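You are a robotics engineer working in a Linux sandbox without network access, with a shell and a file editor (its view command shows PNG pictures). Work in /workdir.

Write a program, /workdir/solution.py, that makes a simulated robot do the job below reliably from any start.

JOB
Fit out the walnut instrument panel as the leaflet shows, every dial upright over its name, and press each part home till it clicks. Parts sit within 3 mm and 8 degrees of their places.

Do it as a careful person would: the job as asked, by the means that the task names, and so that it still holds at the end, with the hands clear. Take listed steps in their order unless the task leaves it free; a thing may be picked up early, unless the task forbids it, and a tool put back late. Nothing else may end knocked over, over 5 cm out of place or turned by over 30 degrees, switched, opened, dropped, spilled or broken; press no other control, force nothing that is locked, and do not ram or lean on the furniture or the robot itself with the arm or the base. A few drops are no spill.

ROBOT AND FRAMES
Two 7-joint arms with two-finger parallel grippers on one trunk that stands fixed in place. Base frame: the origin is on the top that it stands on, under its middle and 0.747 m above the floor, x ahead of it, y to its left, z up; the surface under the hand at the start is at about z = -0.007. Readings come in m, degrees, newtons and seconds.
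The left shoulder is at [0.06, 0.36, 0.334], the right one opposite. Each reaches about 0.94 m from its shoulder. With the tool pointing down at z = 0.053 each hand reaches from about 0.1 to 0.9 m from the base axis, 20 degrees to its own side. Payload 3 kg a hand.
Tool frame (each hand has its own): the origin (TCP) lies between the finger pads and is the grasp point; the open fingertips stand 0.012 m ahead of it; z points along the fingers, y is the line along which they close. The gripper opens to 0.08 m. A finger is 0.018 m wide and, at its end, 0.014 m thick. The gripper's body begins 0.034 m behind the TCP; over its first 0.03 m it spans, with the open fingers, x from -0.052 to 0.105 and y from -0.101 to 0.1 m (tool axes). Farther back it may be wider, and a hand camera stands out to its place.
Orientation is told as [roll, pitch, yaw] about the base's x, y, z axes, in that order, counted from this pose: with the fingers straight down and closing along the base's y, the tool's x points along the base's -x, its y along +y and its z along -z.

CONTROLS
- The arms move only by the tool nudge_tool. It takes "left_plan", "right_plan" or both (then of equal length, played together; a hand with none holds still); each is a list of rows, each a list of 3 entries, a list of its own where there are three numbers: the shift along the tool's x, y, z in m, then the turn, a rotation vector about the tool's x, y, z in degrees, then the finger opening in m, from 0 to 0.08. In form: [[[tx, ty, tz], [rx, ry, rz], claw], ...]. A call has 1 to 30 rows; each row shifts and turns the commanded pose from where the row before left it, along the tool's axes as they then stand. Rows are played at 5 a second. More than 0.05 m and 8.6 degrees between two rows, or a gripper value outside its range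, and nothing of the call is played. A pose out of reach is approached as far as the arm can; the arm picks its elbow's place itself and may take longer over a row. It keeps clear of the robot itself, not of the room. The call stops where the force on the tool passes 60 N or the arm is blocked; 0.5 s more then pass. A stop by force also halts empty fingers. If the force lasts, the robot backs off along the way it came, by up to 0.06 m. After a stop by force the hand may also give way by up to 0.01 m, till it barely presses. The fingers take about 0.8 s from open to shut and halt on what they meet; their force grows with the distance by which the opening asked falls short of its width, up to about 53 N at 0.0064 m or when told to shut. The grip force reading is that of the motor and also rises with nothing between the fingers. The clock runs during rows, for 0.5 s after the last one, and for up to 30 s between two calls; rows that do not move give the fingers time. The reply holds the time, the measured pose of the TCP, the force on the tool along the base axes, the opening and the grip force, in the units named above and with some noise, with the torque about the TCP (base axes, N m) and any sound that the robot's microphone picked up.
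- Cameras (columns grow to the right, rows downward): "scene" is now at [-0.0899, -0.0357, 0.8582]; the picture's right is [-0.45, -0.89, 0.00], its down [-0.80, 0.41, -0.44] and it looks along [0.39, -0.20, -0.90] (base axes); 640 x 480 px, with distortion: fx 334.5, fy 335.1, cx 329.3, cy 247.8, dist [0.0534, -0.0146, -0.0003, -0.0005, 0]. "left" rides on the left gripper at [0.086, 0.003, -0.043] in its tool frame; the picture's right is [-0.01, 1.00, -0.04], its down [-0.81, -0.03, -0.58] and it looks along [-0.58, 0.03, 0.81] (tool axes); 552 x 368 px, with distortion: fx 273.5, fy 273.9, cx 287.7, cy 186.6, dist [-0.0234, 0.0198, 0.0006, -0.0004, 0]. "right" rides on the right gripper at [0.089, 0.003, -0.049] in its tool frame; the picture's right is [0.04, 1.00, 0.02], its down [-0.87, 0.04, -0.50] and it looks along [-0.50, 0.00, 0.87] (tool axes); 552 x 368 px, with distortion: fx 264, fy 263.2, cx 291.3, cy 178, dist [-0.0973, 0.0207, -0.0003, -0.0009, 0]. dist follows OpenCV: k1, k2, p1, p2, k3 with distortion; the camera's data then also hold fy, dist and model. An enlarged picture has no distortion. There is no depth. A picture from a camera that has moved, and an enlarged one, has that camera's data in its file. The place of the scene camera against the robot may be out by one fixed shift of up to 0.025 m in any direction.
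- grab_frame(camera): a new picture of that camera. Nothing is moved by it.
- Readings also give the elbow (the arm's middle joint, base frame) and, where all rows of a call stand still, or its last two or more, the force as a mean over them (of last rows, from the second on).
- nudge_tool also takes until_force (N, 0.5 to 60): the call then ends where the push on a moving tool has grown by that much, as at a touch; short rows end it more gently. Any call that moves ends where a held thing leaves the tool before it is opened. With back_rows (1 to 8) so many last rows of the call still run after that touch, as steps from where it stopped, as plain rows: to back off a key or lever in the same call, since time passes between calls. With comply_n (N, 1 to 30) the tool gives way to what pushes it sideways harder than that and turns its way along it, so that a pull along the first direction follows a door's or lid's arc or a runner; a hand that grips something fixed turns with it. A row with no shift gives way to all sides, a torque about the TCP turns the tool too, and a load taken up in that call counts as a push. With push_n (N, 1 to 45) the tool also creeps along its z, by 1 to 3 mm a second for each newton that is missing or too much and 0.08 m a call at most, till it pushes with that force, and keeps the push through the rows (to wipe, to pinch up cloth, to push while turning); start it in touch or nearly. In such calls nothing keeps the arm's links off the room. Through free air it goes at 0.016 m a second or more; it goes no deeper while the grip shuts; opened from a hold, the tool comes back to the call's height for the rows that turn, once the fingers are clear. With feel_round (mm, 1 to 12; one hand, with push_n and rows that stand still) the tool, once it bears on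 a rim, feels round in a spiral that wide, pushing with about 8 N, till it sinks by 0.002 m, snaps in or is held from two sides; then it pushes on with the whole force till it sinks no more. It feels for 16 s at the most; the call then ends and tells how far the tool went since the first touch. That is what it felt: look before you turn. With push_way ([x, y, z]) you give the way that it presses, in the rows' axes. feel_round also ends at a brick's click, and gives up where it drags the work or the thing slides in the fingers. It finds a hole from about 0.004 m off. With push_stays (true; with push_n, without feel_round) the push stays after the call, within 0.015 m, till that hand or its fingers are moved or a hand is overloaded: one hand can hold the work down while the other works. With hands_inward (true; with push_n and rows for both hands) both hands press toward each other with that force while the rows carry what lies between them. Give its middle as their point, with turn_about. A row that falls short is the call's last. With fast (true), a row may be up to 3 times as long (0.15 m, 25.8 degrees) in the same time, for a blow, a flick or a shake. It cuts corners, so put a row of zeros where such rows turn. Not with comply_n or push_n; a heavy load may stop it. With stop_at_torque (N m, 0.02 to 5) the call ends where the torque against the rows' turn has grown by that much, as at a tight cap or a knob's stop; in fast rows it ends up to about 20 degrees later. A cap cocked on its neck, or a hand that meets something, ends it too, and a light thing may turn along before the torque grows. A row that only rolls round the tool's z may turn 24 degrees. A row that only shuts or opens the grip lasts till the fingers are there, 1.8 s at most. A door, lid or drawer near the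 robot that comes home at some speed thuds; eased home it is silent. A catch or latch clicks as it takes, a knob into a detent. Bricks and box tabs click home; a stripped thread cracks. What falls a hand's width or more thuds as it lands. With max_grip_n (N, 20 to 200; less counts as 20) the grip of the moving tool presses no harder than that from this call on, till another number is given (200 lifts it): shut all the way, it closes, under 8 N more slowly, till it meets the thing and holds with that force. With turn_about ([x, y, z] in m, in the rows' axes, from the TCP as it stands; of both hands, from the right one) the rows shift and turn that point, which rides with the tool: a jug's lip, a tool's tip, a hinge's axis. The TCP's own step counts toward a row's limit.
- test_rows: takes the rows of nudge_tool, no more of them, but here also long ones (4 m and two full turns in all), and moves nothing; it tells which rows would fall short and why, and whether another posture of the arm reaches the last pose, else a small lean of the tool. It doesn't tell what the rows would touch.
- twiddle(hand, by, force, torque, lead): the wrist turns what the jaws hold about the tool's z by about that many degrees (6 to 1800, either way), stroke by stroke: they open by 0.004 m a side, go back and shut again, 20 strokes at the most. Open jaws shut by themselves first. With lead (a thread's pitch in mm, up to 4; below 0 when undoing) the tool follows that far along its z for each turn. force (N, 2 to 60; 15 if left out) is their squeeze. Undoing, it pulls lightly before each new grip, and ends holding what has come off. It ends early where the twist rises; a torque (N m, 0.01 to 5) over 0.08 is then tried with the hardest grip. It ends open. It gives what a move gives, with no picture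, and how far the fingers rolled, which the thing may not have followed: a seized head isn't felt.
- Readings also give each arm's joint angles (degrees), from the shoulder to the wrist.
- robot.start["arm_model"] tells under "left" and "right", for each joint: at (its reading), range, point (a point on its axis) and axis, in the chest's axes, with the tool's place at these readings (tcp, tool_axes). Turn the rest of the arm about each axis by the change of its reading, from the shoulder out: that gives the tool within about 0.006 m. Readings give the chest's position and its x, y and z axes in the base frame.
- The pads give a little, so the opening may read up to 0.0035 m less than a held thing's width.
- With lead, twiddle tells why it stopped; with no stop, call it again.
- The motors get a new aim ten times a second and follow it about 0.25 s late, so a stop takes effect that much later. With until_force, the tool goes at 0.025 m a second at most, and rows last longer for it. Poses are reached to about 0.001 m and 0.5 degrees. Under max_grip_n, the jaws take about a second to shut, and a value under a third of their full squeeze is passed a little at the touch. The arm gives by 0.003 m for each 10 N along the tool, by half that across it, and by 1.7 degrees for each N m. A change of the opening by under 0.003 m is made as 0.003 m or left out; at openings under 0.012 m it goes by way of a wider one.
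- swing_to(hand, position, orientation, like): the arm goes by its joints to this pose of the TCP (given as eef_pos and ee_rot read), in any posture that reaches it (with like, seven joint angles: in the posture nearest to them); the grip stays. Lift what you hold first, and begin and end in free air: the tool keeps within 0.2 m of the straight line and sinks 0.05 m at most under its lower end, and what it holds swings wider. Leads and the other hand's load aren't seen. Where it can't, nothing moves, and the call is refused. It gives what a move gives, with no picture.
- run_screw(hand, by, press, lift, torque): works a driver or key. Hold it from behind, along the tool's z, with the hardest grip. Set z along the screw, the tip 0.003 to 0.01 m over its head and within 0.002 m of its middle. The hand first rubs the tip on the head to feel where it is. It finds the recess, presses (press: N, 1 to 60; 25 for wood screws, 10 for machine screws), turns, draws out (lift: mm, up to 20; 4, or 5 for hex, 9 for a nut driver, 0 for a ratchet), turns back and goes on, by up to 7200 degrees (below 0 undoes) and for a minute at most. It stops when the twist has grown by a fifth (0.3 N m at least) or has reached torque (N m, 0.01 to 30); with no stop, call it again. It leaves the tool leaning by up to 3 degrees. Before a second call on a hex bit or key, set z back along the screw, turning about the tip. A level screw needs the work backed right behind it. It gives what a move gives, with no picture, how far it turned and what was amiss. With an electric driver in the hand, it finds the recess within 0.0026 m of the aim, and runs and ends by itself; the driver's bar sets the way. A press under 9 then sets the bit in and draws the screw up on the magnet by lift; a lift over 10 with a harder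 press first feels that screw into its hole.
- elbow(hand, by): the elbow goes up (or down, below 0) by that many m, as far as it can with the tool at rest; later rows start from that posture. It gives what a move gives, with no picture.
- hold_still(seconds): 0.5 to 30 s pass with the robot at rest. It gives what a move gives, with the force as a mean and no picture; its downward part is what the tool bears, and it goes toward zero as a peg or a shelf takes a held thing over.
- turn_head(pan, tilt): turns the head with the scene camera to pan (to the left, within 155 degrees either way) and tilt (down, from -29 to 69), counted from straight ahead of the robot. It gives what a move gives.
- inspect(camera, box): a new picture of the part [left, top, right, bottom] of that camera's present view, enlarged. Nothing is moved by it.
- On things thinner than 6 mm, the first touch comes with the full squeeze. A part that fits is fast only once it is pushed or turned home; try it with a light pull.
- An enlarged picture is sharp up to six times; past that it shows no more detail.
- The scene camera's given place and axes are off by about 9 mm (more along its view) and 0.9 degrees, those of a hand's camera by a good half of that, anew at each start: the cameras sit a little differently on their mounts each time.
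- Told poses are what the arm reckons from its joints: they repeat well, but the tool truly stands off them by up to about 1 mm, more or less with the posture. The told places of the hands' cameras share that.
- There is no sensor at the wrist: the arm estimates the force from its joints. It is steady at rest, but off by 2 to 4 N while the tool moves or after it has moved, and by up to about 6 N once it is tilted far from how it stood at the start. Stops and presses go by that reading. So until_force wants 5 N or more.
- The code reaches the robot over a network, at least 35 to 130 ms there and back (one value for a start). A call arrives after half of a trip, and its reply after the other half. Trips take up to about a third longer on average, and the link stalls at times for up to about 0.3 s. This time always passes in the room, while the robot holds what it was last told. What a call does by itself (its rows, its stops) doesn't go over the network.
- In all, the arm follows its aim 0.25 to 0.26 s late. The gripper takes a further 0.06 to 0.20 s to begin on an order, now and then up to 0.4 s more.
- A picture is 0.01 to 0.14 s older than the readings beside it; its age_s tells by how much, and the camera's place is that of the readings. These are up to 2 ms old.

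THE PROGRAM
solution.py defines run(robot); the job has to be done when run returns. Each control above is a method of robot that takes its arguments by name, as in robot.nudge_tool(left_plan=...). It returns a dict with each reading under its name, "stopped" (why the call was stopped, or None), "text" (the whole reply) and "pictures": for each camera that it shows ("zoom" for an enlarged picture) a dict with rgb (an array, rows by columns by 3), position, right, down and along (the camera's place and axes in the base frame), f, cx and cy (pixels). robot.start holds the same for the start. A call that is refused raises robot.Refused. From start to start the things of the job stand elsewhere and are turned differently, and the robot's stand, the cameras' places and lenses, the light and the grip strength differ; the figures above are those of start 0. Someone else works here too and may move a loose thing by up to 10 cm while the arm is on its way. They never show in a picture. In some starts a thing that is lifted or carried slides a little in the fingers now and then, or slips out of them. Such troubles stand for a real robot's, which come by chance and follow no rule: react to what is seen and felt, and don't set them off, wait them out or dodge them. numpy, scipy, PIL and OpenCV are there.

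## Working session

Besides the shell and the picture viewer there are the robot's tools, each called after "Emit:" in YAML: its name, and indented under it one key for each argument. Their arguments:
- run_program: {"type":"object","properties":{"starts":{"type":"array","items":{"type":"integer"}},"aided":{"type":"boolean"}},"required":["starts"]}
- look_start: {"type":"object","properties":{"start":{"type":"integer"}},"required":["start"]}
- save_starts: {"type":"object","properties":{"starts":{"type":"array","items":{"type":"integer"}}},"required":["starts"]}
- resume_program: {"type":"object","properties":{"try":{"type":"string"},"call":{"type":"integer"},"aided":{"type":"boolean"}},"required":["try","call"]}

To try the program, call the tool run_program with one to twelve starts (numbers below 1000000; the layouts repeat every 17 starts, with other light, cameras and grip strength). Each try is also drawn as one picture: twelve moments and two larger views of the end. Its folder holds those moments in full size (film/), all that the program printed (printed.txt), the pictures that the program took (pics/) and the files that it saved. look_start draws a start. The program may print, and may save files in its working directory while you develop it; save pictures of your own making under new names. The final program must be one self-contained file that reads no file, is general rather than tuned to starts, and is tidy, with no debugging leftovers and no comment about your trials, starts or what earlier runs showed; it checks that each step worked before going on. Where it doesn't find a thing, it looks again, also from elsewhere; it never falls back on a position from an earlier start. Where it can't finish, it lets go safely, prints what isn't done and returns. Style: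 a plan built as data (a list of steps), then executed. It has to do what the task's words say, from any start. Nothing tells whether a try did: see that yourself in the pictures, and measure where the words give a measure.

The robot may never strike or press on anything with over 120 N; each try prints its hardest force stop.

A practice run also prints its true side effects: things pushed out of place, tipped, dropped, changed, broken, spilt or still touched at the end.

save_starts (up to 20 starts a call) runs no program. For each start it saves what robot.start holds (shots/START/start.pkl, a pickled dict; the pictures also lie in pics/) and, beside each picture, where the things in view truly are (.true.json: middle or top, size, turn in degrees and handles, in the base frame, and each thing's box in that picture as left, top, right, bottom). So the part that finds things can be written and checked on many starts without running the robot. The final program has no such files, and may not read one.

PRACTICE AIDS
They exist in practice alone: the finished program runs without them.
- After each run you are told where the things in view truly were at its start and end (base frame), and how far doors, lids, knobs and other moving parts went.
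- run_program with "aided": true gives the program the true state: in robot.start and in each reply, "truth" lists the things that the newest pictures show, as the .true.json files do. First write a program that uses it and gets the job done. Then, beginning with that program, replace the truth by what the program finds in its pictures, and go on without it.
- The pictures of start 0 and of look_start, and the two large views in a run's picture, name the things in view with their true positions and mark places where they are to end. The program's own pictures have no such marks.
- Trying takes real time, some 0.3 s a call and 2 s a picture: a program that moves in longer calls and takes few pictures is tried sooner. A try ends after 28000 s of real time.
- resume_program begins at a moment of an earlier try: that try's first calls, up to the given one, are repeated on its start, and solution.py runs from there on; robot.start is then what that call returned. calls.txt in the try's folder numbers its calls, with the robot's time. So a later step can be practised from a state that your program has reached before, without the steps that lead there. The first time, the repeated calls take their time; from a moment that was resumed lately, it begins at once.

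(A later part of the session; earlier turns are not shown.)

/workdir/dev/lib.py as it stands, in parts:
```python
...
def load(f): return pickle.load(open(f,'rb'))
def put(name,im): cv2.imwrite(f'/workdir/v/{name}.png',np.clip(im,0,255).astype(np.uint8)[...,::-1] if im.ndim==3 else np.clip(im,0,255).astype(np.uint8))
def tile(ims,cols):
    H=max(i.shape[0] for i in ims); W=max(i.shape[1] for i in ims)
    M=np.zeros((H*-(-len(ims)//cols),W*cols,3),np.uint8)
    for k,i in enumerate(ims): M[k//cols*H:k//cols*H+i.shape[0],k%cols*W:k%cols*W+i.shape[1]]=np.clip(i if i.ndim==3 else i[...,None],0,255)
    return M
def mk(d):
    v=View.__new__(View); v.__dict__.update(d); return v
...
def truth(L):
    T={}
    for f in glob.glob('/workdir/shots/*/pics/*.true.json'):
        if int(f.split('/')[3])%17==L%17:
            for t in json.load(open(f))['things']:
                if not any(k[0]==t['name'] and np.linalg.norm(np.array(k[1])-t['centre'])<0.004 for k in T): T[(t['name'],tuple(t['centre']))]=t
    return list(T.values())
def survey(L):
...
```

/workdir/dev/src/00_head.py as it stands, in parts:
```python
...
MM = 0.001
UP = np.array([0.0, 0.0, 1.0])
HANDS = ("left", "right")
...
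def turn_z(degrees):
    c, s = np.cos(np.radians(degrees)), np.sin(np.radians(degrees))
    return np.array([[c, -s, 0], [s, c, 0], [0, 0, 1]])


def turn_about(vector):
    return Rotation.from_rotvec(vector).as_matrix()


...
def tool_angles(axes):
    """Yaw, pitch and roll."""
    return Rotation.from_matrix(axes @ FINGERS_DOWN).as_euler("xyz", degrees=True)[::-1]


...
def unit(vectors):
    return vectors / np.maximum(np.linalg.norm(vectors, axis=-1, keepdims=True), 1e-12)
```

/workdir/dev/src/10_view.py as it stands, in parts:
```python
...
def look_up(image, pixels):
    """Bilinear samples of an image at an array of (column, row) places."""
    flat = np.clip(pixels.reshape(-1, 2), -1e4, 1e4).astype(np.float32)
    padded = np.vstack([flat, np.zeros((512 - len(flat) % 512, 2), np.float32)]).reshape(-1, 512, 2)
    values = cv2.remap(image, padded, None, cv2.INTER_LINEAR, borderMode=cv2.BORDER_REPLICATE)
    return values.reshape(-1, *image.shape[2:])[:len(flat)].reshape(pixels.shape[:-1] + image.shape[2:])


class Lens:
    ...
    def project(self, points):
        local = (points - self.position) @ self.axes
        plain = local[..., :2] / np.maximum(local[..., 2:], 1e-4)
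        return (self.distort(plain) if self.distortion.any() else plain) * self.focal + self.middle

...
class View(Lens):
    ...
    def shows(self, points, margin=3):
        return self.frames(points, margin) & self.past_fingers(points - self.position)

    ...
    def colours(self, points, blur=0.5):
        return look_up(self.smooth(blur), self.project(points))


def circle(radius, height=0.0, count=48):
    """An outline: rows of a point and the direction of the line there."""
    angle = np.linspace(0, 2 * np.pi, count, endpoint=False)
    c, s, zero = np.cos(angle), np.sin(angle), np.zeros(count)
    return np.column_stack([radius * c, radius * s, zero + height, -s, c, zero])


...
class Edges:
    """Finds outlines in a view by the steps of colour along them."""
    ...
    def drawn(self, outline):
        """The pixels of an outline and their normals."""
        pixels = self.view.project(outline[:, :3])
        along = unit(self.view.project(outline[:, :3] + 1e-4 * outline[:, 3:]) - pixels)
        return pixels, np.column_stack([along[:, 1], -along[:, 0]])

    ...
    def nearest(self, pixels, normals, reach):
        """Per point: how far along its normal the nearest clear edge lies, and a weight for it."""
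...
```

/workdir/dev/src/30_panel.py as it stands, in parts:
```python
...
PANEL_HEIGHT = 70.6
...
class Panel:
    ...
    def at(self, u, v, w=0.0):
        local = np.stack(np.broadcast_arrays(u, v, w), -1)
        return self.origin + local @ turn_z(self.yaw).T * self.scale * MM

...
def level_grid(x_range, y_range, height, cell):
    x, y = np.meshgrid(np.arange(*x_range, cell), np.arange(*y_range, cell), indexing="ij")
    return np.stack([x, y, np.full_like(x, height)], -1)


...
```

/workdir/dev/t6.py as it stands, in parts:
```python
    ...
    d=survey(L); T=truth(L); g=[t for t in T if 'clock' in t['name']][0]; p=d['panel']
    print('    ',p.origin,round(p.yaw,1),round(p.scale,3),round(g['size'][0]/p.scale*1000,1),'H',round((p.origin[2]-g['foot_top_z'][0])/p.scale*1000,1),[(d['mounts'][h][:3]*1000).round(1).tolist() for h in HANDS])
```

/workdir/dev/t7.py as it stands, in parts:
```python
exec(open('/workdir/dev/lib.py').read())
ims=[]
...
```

View /workdir/v/a.png

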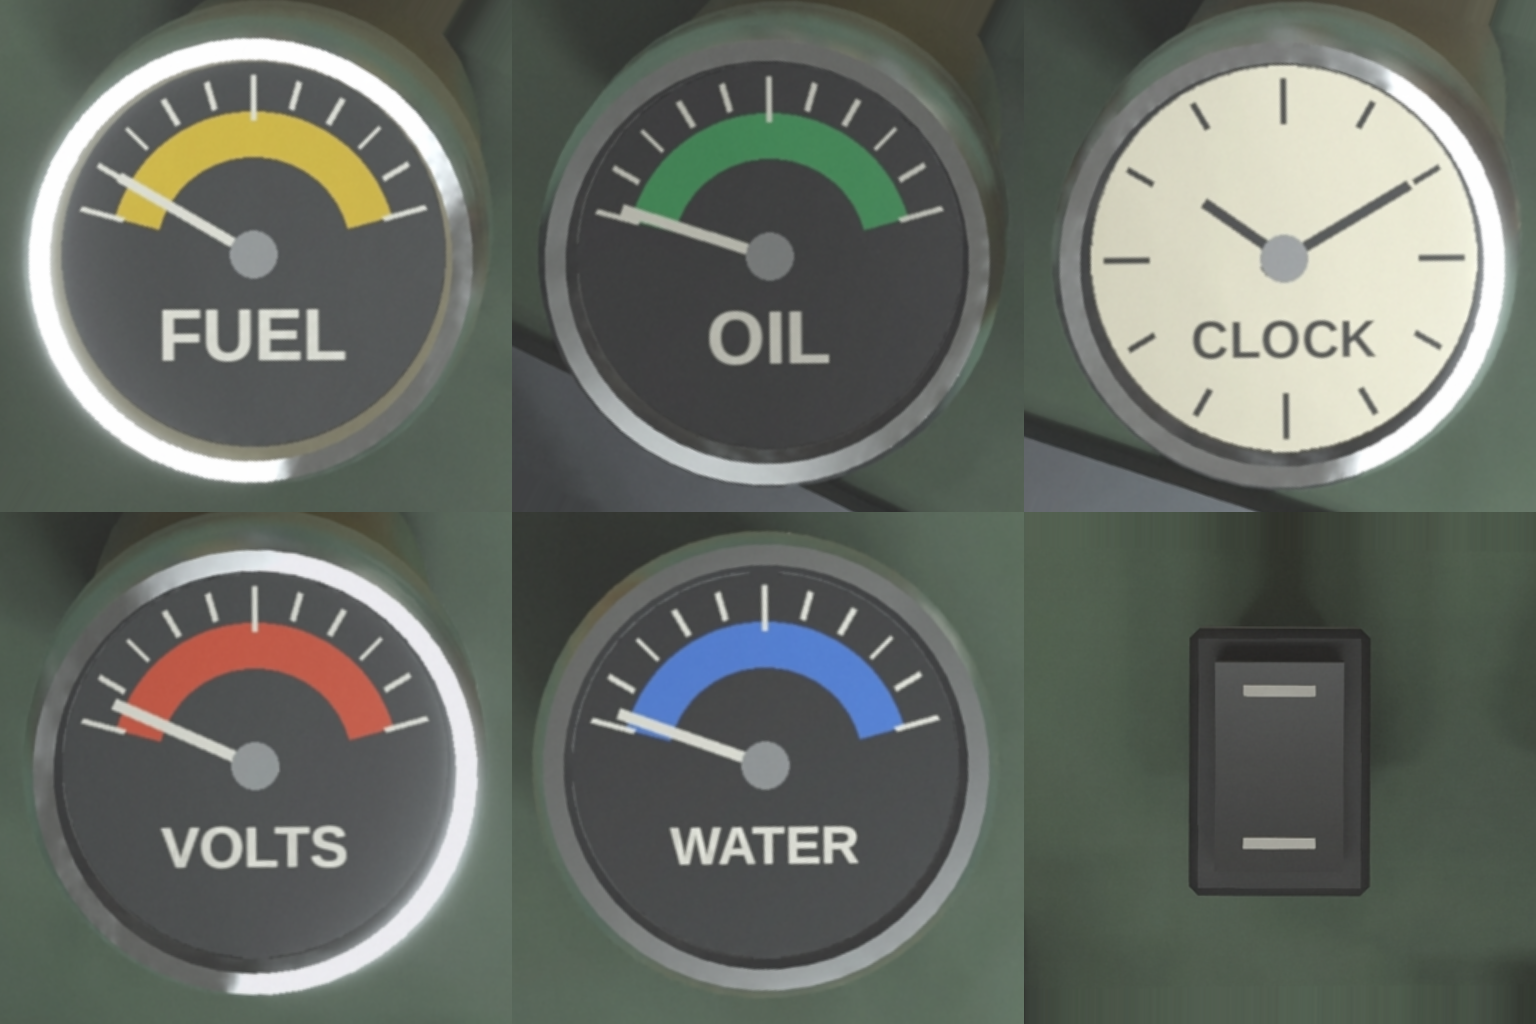

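View /workdir/v/b.png

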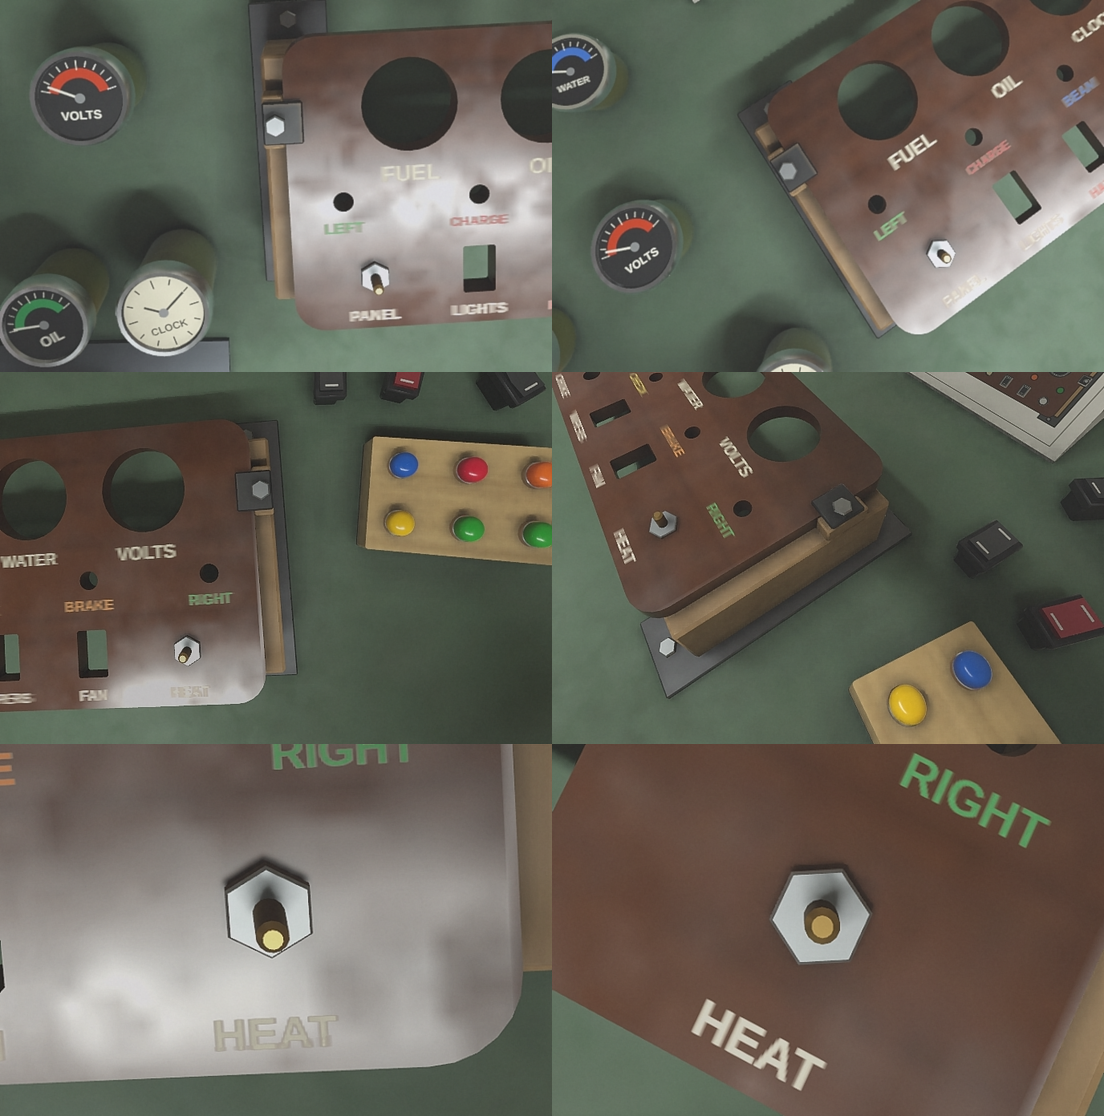

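```bash
cd /workdir && cat > dev/src/05_shapes.py <<'E'
# ---------------------------------------------------------------- the kit
# Measures of the kit are nominal millimetres; all of them share one scale, which is measured.
# A part's own origin is the middle of its top; z points up and y to the top of its dial.

CHROME, BLACK, WHITE, CREAM = (150, 150, 150), (50, 50, 52), (205, 205, 195), (215, 212, 180)
RED, ORANGE, YELLOW, GREEN, BLUE = (195, 50, 60), (215, 110, 45), (200, 170, 45), (55, 145, 65), (55, 105, 200)


@dataclass(eq=False)
class Piece:
    """A convex solid given by points on it, or a flat patch given by its corners in order."""
    points: np.ndarray
    colour: tuple
    flat: bool = False


def arc(radius, height, first=0.0, last=350.0, count=36):
    angles = np.radians(np.linspace(first, last, count))
    return np.column_stack([radius * np.cos(angles), radius * np.sin(angles), np.full(count, height)])


def corners(width, length, height, middle=0.0):
    return np.array([[x * width / 2, middle + y * length / 2, height] for x, y in ((1, 1), (-1, 1), (-1, -1), (1, -1))])


def lathed(colour, *rings):
    return Piece(np.vstack([arc(*ring) for ring in rings]), colour)


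def boxed(colour, *levels):
    return Piece(np.vstack([corners(*level) for level in levels]), colour)


def stroke(colour, angle, inner, outer, width):
    """A radial line on a dial."""
    return Piece(corners(width, outer - inner, DIAL_FACE, (inner + outer) / 2) @ turn_z(angle - 90).T, colour)


def gauge_case(height):
    return [lathed((85, 80, 40), (26, -10), (26, 3 - height), (24, -height)),
            lathed((100, 110, 100), (29, -10), (29, -2), (27.8, 0)), lathed(CHROME, (27.8, 0)), lathed(BLACK, (25, 0))]


def gauge(height, colour):
    band = Piece(np.vstack([arc(18, DIAL_FACE, 15, 165, 21), arc(12.2, DIAL_FACE, 165, 15, 21)]), colour, flat=True)
    ticks = [stroke(WHITE, angle, 18.8, 22.5, 0.8) for angle in range(15, 166, 15)]
    return [*gauge_case(height), *ticks, lathed(CHROME, (3, DIAL_FACE)), band]


def clock(height):
    ticks = [stroke(BLACK, angle, 18.8 if angle % 90 else 16.8, 22.5, 0.8) for angle in range(0, 360, 30)]
    hands = [stroke(BLACK, 30, 0, 18.3, 1.2), stroke(BLACK, 145, 0, 12, 1.2)]
    return [*gauge_case(height), lathed(CREAM, (24.2, DIAL_FACE)), *ticks, *hands, lathed(CHROME, (3, DIAL_FACE))]


def jewel(colour):
    return [lathed(BLACK, (5.5, -14), (5.5, -32.6), (4.3, -34)), lathed(CHROME, (9, -14), (9, -10.3)),
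            lathed(colour, (8, -10), (8, -4), (7.3, -2), (5.5, -0.6), (3, 0))]


def rocker(colour):
    return [boxed(BLACK, (18.4, 28, -13), (18.4, 28, -31.8), (16, 25.6, -33)),
            boxed(BLACK, (21, 32, -13), (23, 34, -12), (23, 34, -5), (21, 32, -4)),
            boxed(colour, (16, 26, -4), (16, 26, 0)),
            *(boxed(WHITE, (9, 1.4, -0.5, middle)) for middle in (-9.6, 9.6))]


DIAL_FACE = -1.2
FERRULE = [lathed(CHROME, (7, -8.8), (7, -25.6), (6, -26.8)), lathed(CHROME, (11, -8.8), (11, -0.4)),
           lathed(CHROME, (10.7, 0)), lathed(BLACK, (3.25, 0))]
PULL = [lathed(CHROME, (3, -16), (3, -47), (2, -48)), lathed(CREAM, (7, -16), (11, -10), (11, -2), (9, 0)), lathed(CREAM, (9, 0))]
KNOB = [lathed(BLACK, (12.8, -17.8), (12.8, -2)), lathed(CHROME, (11.5, -1.5), (6, -0.3))]
E
cat > dev/src/32_fit.py <<'E'
# ---------------------------------------------------------------- measuring a part

def polygon(piece, pixels):
    """Which of a piece's points make up its outline in a picture, in order."""
    return np.arange(len(pixels)) if piece.flat else cv2.convexHull(pixels.astype(np.float32), returnPoints=False).ravel()


def fill(image, pixels, value):
    cv2.fillPoly(image, [np.round(16 * np.clip(pixels, -2000, 2000)).astype(np.int32)], value, shift=4)


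def visible_outline(pieces, pose, scale, view):
    """Rows of a point and a direction along the edges of a part that the view shows."""
    covered = np.zeros(view.size[::-1], np.uint8)
    rows = []
    for piece in pieces[::-1]:
        points = pose[0] + piece.points @ pose[1].T * scale * MM
        points = points[polygon(piece, view.project(points))]
        sides = np.roll(points, -1, 0) - points
        marks = np.r_[0, np.cumsum(np.linalg.norm(sides, axis=1))]
        along = np.arange(0.4 * MM, marks[-1], 1.2 * MM)
        side = np.searchsorted(marks, along) - 1
        samples = points[side] + unit(sides[side]) * (along - marks[side])[:, None]
        rows.append(np.hstack([samples, unit(sides[side])])[look_up(covered, view.project(samples)) == 0])
        fill(covered, view.project(points), 255)
    return np.vstack(rows)
E
cat > dev/t8.py <<'E'
exec(open('/workdir/dev/lib.py').read())
s=0.9322
def draw(v,pieces,pose,k=2,crop=True):
    o=visible_outline(pieces,pose,s,v); px=v.project(o[:,:3])
    im=cv2.resize(np.clip(v.rgb*1.4,0,255).astype(np.uint8),None,fx=k,fy=k,interpolation=cv2.INTER_CUBIC)
    q=(px+.5)*k-.5
    for p in q: cv2.circle(im,tuple(np.round(p*16).astype(int)),20,(255,0,255),-1,cv2.LINE_AA,4)
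    a=np.maximum(q.min(0)-25,0).astype(int); b=(q.max(0)+25).astype(int)
    im=im[a[1]:b[1],a[0]:b[0]][::-1,::-1]
    f=min(1,480/max(im.shape[:2])); return cv2.resize(im,None,fx=f,fy=f,interpolation=cv2.INTER_AREA)
def fit(views,pieces,pose,sig,reach=(12,6,3,3)):
    p0=pose; x=np.zeros(6)
    mkp=lambda x:(p0[0]+x[:3]*MM,turn_about(np.radians(x[3:]))@p0[1])
    E=[Edges(v,1.2) for v in views]
    for r in reach:
        pose=mkp(x); D=[]
        for e in E:
            o=visible_outline(pieces,pose,s,e.view); px,n=e.drawn(o); off,w=e.nearest(px,n,r)
            D.append((e.view,(o[:,:3]-pose[0])@pose[1],px+n*off[:,None],n,w))
        def res(x):
            p=mkp(x); return np.concatenate([x/sig]+[((v.project(p[0]+l@p[1].T)-t)*n).sum(1)*w for v,l,t,n,w in D])
        x=least_squares(res,x,loss='cauchy',f_scale=r/4).x
    return mkp(x),x
if __name__=='__main__':
    a=load('runs/017_start2/views.pkl'); a.update({k:v for k,v in load('runs/014_start2/views.pkl').items() if k.startswith('knob')}); d=load('runs/019_start2/views.pkl')
    ims=[]
    for n,m,pieces,yaw,dep in (('gauge','water',gauge(44,BLUE),-100,9),('jewel','jewel',jewel(BLUE),0,14),('rocker','rocker',rocker(BLACK),-91,10),('ferrule','ferrule',FERRULE,0,8),('pull','pull',PULL,0,12),('knob','knob',KNOB,0,12)):
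        vs=[mk(d[m][1]),mk(d[m][2]),mk(a[n+'_0'])]
        pose,x=fit(vs,pieces,(d[m][0],turn_z(yaw)),np.array([9,9,9,.01,.01,9]))
        ims+=[draw(v,pieces,pose) for v in vs[::2]]
        t=a[n+'_tcp']; v=mk(a[n+'_2'])
        p2,x2=fit([v],pieces,(t[0]+(dep*s-12)*MM*UP,turn_z(tool_angles(t[1])[0]+90)),np.array([1,1,9,1,1,.1]))
        ims.append(draw(v,pieces,p2)); print(n,x.round(2),'top',((pose[0][2]-0.0633)/s*1000+70.6).round(1),x2.round(2))
    put('a',tile(ims[:9],3)); put('b',tile(ims[9:],3))
E
python3 dev/t8.py
```

```text
gauge [ 0.38  0.22  0.57  0.   -0.    0.56] top 44.1 [ 0.78  0.73  0.86  0.9  -1.8   0.  ]
jewel [-0.18 -0.06  1.23  0.   -0.   -0.82] top 42.6 [ 0.04 -0.39 -0.35 -0.56 -0.2  -0.  ]
rocker [ 0.07  0.12  0.57  0.    0.   -0.18] top 33.3 [ 0.66 -0.35 -0.13 -0.93 -1.11  0.  ]
ferrule [-0.17  0.32  0.83  0.   -0.    8.96] top 49.7 [-3.3  -1.51 -0.3   1.63 -2.2  -0.  ]
pull [ 0.14  0.29  1.59 -0.    0.    0.88] top 57.0 [-0.96  0.07  0.29  0.15 -3.43  0.  ]
knob [ 0.69 -0.04  1.   -0.   -0.   17.47] top 18.8 [-0.82  0.82  0.45 -1.32 -1.2   0.  ]
```

View /workdir/v/a.png

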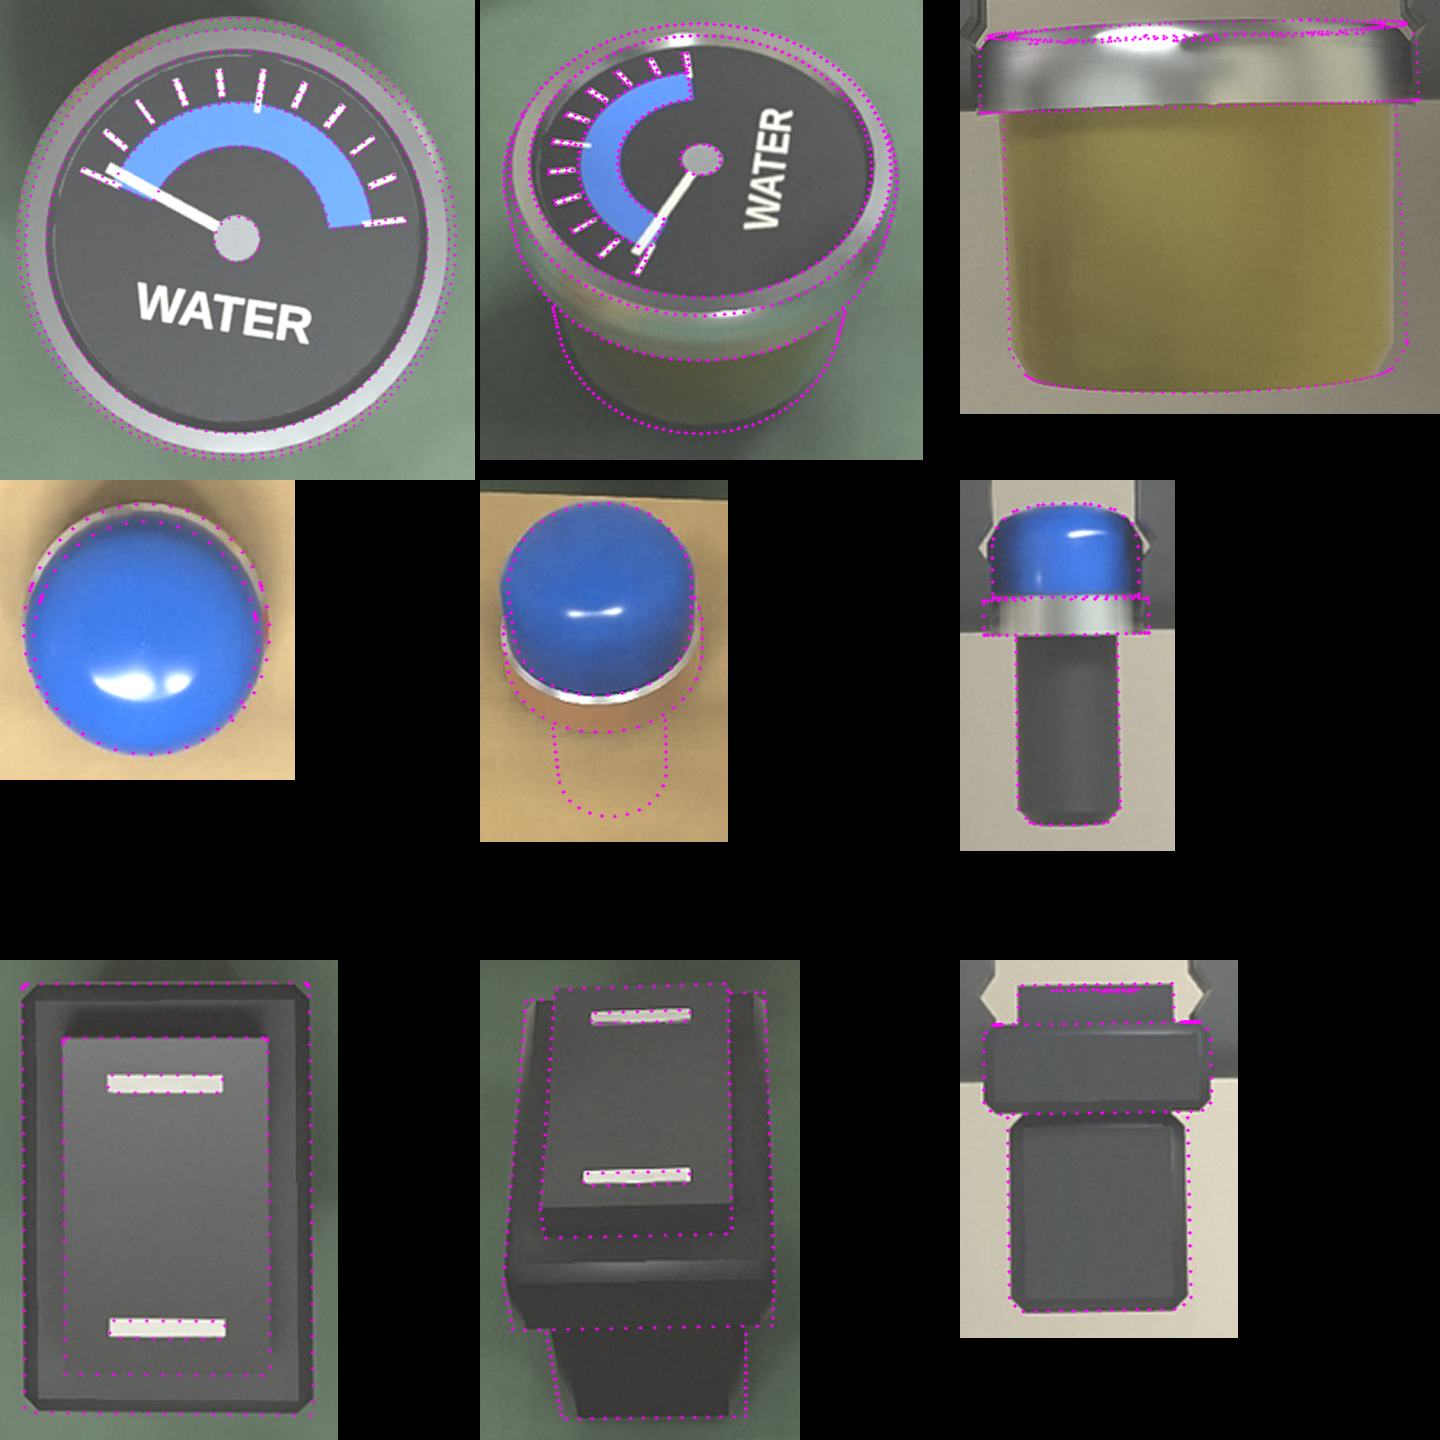

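View /workdir/v/b.png

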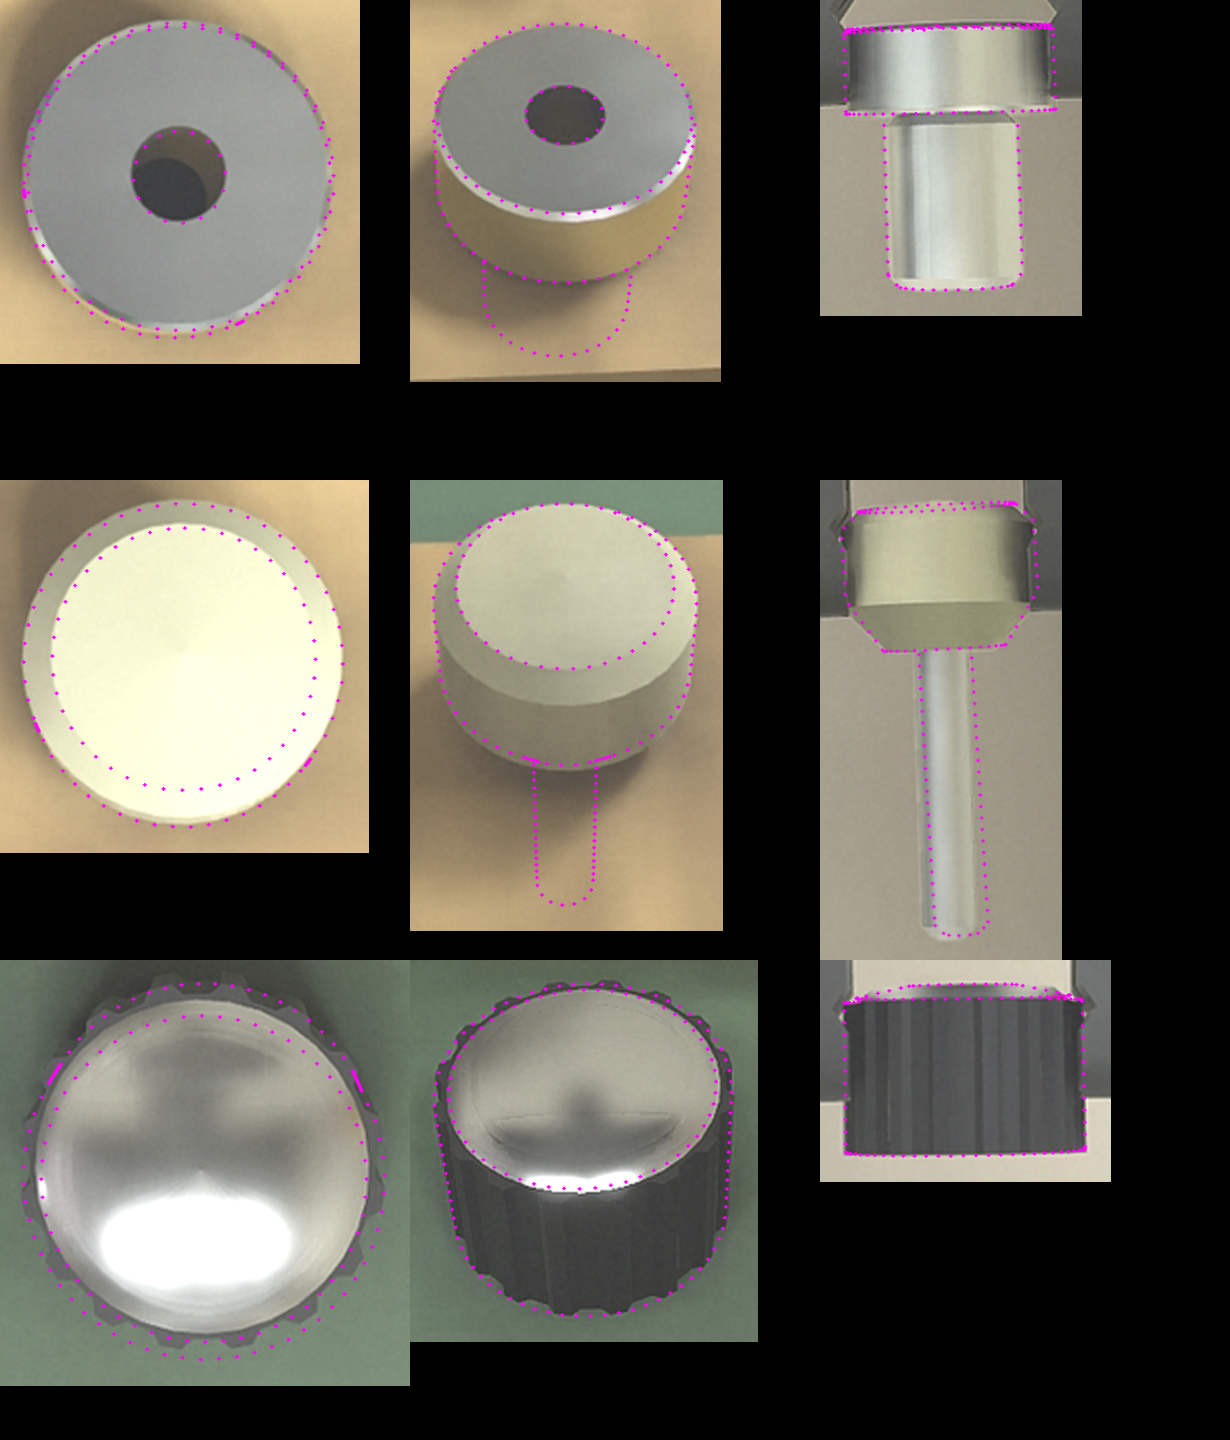

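```bash
cd /workdir && python3 - <<'E'
p='/workdir/dev/src/05_shapes.py'; s=open(p).read()
s=s.replace("lathed(colour, (8, -10), (8, -4), (7.3, -2), (5.5, -0.6), (3, 0))","lathed(colour, (8.4, -10), (8.4, -4.2), (7.4, -2), (5.5, -0.6), (3, 0))")
s=s.replace("(18.4, 28, -13), (18.4, 28, -31.8), (16, 25.6, -33)","(18, 28, -13), (18, 28, -31.5), (15, 25, -33)")
s=s.replace("lathed(CHROME, (10.7, 0))","lathed(CHROME, (10.5, 0))").replace("(11, -10), (11, -2), (9, 0)), lathed(CREAM, (9, 0))","(11, -11), (11, -2.5), (9, -0.3)), lathed(CREAM, (9, -0.3))")
s=s.replace("(11.5, -1.5), (6, -0.3)","(11.7, -1.7), (6, -0.3)")
open(p,'w').write(s)
E
cat > dev/t9.py <<'E'
exec(open('/workdir/dev/lib.py').read())
CELL=1.25
def painted(pieces,yaw,ground,margin=3):
    half=int(np.ceil((max(np.hypot(*p.points[:,:2].T).max() for p in pieces)+margin)/CELL))
    im=np.full((4*(2*half+1),)*2+(3,),ground,np.uint8)
    for p in pieces:
        px=((p.points@turn_z(yaw).T)[:,1::-1]/CELL+half)*4+1.5
        fill(im,px[polygon(p,px)],p.colour)
    return cv2.GaussianBlur(cv2.resize(im,None,fx=.25,fy=.25,interpolation=cv2.INTER_AREA).astype(np.float32),(0,0),0.5)
def features(col):
    light=cv2.GaussianBlur(np.log(col+25),(0,0),0.6)
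    gx,gy=np.gradient(light,axis=(0,1))
    xx,yy,xy=(gx*gx).sum(-1),(gy*gy).sum(-1),(gx*gy).sum(-1)
    return np.dstack([light,(xx-yy)/(xx+yy+0.06**2),2*xy/(xx+yy+0.06**2)]).astype(np.float32)
def fused(views,grid):
    acc=0;W=0
    for v in views:
        steep=-unit(grid-v.position)[...,2]
        w=ndimage.binary_erosion(v.shows(grid),iterations=2)*steep**30
        f=features(v.colours(grid,0.6))
        if w.any(): f[...,:3]-=np.median(f[w>0][:,:3],0)
        acc=acc+f*w[...,None]; W=W+w
    return (acc/np.maximum(W,1e-12)[...,None]).astype(np.float32)
def score(F,pieces,ground,yaws):
    S=[];A=[];B=[]
    for y in yaws:
        T=features(painted(pieces,y,ground))
        a=cv2.matchTemplate(F[...,:3].copy(),T[...,:3].copy(),cv2.TM_CCOEFF_NORMED)
        b=cv2.matchTemplate(F[...,3:].copy(),T[...,3:].copy(),cv2.TM_CCORR)/np.sum(T[...,3:]**2)
        h=len(T)//2
        A.append(np.pad(a,h));B.append(np.pad(b,h))
    A=np.array(A);B=np.array(B);S=(A+B)/2
    k=S.argmax(0)[None]
    return S.max(0),np.take_along_axis(A,k,0)[0],np.take_along_axis(B,k,0)[0],np.array(yaws)[k[0]]
MAT=(85,108,88);WOOD=(165,135,88)
R=list(range(0,360,12))
K={'left':[('fuel',gauge(40,YELLOW),40,MAT,R,1),('oil',gauge(48,GREEN),48,MAT,R,1),('water',gauge(44,BLUE),44,MAT,R,1),('volt',gauge(52,(195,80,65)),52,MAT,R,1),('clock',clock(56),56,MAT,R,1),('ferr',FERRULE,49,WOOD,[0],1),('pull',PULL,56,WOOD,[0],1)],
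 'right':[('green w',jewel(GREEN),42,WOOD,[0],2),('red w',jewel(RED),42,WOOD,[0],1),('blue',jewel(BLUE),42,WOOD,[0],1),('yellow',jewel(YELLOW),42,WOOD,[0],1),('orange',jewel(ORANGE),42,WOOD,[0],1),('black',rocker(BLACK),33,MAT,R[:15],3),('red d',rocker((150,55,62)),33,MAT,R[:15],1),('knob',KNOB,17,MAT,[0],2)]}
if __name__=='__main__':
  res={}
  for L in range(17):
    d=survey(L);P=d['panel'];T=truth(L);t0=time.time()
    for h in HANDS:
        g=level_grid((-540,-130) if h=='left' else (130,540),(-250,420),0,CELL); cache={}
        for name,pieces,top,ground,yaws,n in K[h]:
            grid=P.at(g[...,0],g[...,1],top-2-PANEL_HEIGHT)
            if top not in cache: cache[top]=fused(d['near'][h],grid)
            S,A,B,Y=score(cache[top],pieces,ground,yaws)
            pk=np.argwhere((S==ndimage.maximum_filter(S,15))&(S>0.05)); pk=pk[np.argsort(-S[tuple(pk.T)])][:n+1]
            tt=[t for t in T if name in t['name']]
            err=[min(np.linalg.norm(grid[tuple(p)][:2]-t['centre'][:2]) for p in pk[:n])*1000 for t in tt]
            a,b=tuple(pk[n-1]),tuple(pk[n])
            res.setdefault(name,[]).append('%d:%.0f(%.0f,%.0f)/%.0f%s'%(L,100*S[a],100*A[a],100*B[a],100*S[b],'!%.0f'%max(err) if err and max(err)>2.5 else ''))
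  print(time.time()-t0)
  for k,v in res.items(): print(k,' '.join(v))
E
python3 dev/t9.py
```

```text
7.882642984390259
fuel 0:58(45,72)/44!313 1:53(42,64)/48 2:50(26,74)/48!183 3:70(70,70)/57 4:65(66,64)/65!367 5:54(48,60)/49 6:71(62,81)/49 7:70(66,74)/54!232 8:51(48,54)/50!167 9:56(39,72)/50 10:57(54,60)/52!149 11:52(42,62)/42 12:51(44,58)/46 13:63(66,61)/58!243 14:62(42,83)/49 15:47(36,58)/45!142 16:59(42,75)/46
oil 0:64(47,81)/48 1:52(38,66)/51!112 2:54(32,76)/51!261 3:65(52,77)/59!355 4:61(54,67)/51!180 5:54(29,78)/50!90 6:60(43,76)/55!326 7:73(67,79)/55 8:56(50,63)/53 9:48(23,74)/45!145 10:52(38,67)/52 11:46(21,72)/46!170 12:52(37,67)/46 13:66(64,68)/63 14:54(25,83)/49 15:51(38,64)/35 16:47(22,71)/46
water 0:60(41,79)/56!407 1:59(51,68)/49 2:61(49,74)/47 3:72(66,77)/54 4:56(52,60)/54 5:62(44,81)/49 6:59(39,79)/54!417 7:72(65,79)/64!114 8:58(41,75)/53 9:57(37,78)/45 10:52(38,67)/49 11:55(40,70)/43 12:55(43,67)/50 13:60(60,60)/58!286 14:58(40,77)/52 15:47(33,62)/44!235 16:57(39,76)/48
volt 0:55(38,72)/46!195 1:48(34,62)/47!125 2:54(44,64)/47 3:65(62,67)/59!186 4:69(66,73)/53 5:56(42,70)/47 6:62(52,73)/61!206 7:67(60,74)/55!215 8:52(42,61)/51!127 9:48(34,63)/43 10:65(60,71)/47 11:49(34,64)/43 12:48(32,65)/48!103 13:72(69,75)/57 14:50(29,71)/49!229 15:47(29,64)/46!181 16:51(29,73)/43
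clock 0:82(94,70)/47 1:76(90,62)/35 2:81(93,69)/39 3:79(93,65)/35 4:80(92,68)/36 5:81(96,67)/37 6:83(93,74)/35 7:77(89,64)/36 8:83(94,72)/42 9:82(96,69)/41 10:80(93,67)/40 11:80(87,72)/36 12:82(95,70)/43 13:75(89,61)/37 14:86(96,76)/51 15:83(94,72)/41 16:83(94,71)/47
ferr 0:73(73,73)/42 1:67(49,84)/38 2:83(79,87)/49 3:63(51,75)/38 4:73(76,69)/43 5:62(45,79)/47 6:75(74,76)/44 7:63(60,66)/46 8:63(56,70)/33 9:85(83,87)/48 10:84(80,88)/44 11:86(74,98)/46 12:57(49,66)/44 13:65(59,70)/41 14:59(39,79)/37 15:72(70,73)/47 16:77(77,78)/47
pull 0:84(85,83)/59 1:72(68,75)/62 2:92(91,94)/64 3:77(77,78)/59 4:91(90,91)/61 5:91(90,92)/60 6:90(88,92)/75 7:90(91,90)/58 8:65(66,65)/58 9:96(93,99)/60 10:85(85,84)/60 11:93(82,103)/80 12:88(88,88)/58 13:91(87,96)/56 14:76(74,78)/58 15:93(89,97)/62 16:91(90,92)/57
green w 0:78(68,88)/67 1:81(73,88)/76 2:86(82,91)/78 3:79(70,88)/73 4:69(68,71)/66 5:78(73,84)/65 6:82(73,91)/78 7:82(77,86)/71 8:82(75,90)/80 9:77(66,89)/67 10:82(74,91)/71 11:65(56,74)/51!14 12:64(56,73)/62 13:71(61,82)/63 14:78(70,86)/73 15:76(67,85)/69 16:65(38,92)/57!68
red w 0:78(67,90)/56 1:82(72,92)/65 2:89(83,95)/68 3:80(73,87)/60 4:77(69,86)/45 5:84(78,91)/59 6:83(72,94)/64 7:83(77,90)/60 8:84(75,93)/70 9:82(70,94)/57 10:79(65,93)/58!3 11:56(49,62)/43!16 12:80(72,88)/44 13:73(61,86)/54 14:78(69,88)/56 15:74(61,86)/53 16:78(68,88)/55
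blue 0:80(72,87)/63 1:86(79,92)/62 2:91(88,94)/62 3:86(81,91)/60 4:81(78,84)/55 5:85(81,88)/64 6:88(82,95)/63 7:90(90,89)/64 8:86(80,93)/59 9:88(83,93)/66 10:85(78,92)/66 11:69(72,67)/58!15 12:88(85,91)/65 13:89(85,92)/70 14:77(68,86)/61 15:90(86,93)/60 16:84(81,87)/64
yellow 0:77(55,100)/74 1:79(62,96)/73 2:87(72,101)/75 3:79(62,96)/67 4:75(53,98)/59 5:79(63,95)/78 6:85(67,103)/75 7:80(64,95)/72 8:79(63,96)/64 9:87(69,105)/82 10:74(55,93)/70 11:69(55,83)/68!9 12:74(49,100)/67 13:83(68,98)/79!40 14:67(48,86)/57 15:88(70,106)/77 16:77(59,95)/76
orange 0:79(59,100)/76!65 1:80(64,96)/77 2:84(73,95)/78 3:73(59,87)/71 4:72(51,93)/61!43 5:84(69,99)/81!44 6:81(62,99)/78 7:78(66,91)/77 8:76(63,90)/73 9:86(70,101)/81!64 10:79(59,100)/74!83 11:67(66,69)/64!71 12:79(62,95)/66!43 13:81(68,94)/81!64 14:71(47,96)/64!39 15:76(58,95)/75 16:81(66,96)/77!62
black 0:51(50,53)/50!104 1:57(38,75)/48!166 2:56(50,61)/47 3:63(62,65)/59 4:62(57,67)/54 5:38(22,55)/35!99 6:65(60,70)/57 7:52(43,60)/45 8:50(29,71)/45!64 9:45(59,32)/45!160 10:49(20,79)/49!78 11:38(57,18)/35!148 12:36(54,18)/34!319 13:57(54,60)/52 14:39(56,21)/37!217 15:45(63,28)/45!86 16:44(20,68)/43!101
red d 0:76(77,75)/57 1:77(77,77)/64 2:75(80,70)/62 3:80(84,77)/62 4:76(78,74)/62 5:60(55,65)/52 6:76(80,73)/65 7:71(74,67)/66 8:78(81,75)/63 9:73(72,75)/60 10:76(70,82)/62 11:45(55,36)/41!81 12:57(57,57)/40 13:75(73,77)/62 14:57(52,62)/42 15:67(70,65)/54 16:73(74,72)/60
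knob 0:81(83,78)/52 1:81(81,81)/49 2:84(86,82)/53 3:73(68,78)/50 4:78(76,80)/53 5:86(84,88)/56 6:85(83,86)/53 7:86(87,86)/55 8:81(79,83)/54 9:79(80,78)/52 10:82(78,86)/55 11:64(81,47)/51!15 12:85(85,84)/54 13:70(65,75)/47 14:88(84,92)/58 15:89(89,89)/53 16:85(85,84)/52
```

```bash
cd /workdir
python3 - <<'E'
__name__='x'
exec(open('/workdir/dev/t9.py').read())
rows=[]
for L in range(17):
    d=survey(L);P=d['panel'];T=truth(L); ims=[]
    for key in ('fuel','oil','water','volt','black','red d','jewel'):
      for t in T:
        if key in t['name']:
            r=36 if 'gauge' in t['name'] else 16 if key=='jewel' else 22
            x,y=np.meshgrid(np.arange(-r,r,0.7),-np.arange(-36,36,0.7))
            g=Panel(np.r_[t['centre'][:2],t['foot_top_z'][1]-0.001],t['yaw'],P.scale).at(x,y)
            acc=0;W=0
            for v in d['near']['left' if 'gauge' in t['name'] else 'right']:
                w=v.shows(g)*(-unit(g-v.position)[...,2])**30; acc=acc+v.colours(g)*w[...,None]; W=W+w
            ims.append(acc/np.maximum(W,1e-9)[...,None])
    rows.append(np.hstack(ims))
put('a',tile(rows,1))
E
```

```text
(no output)
```

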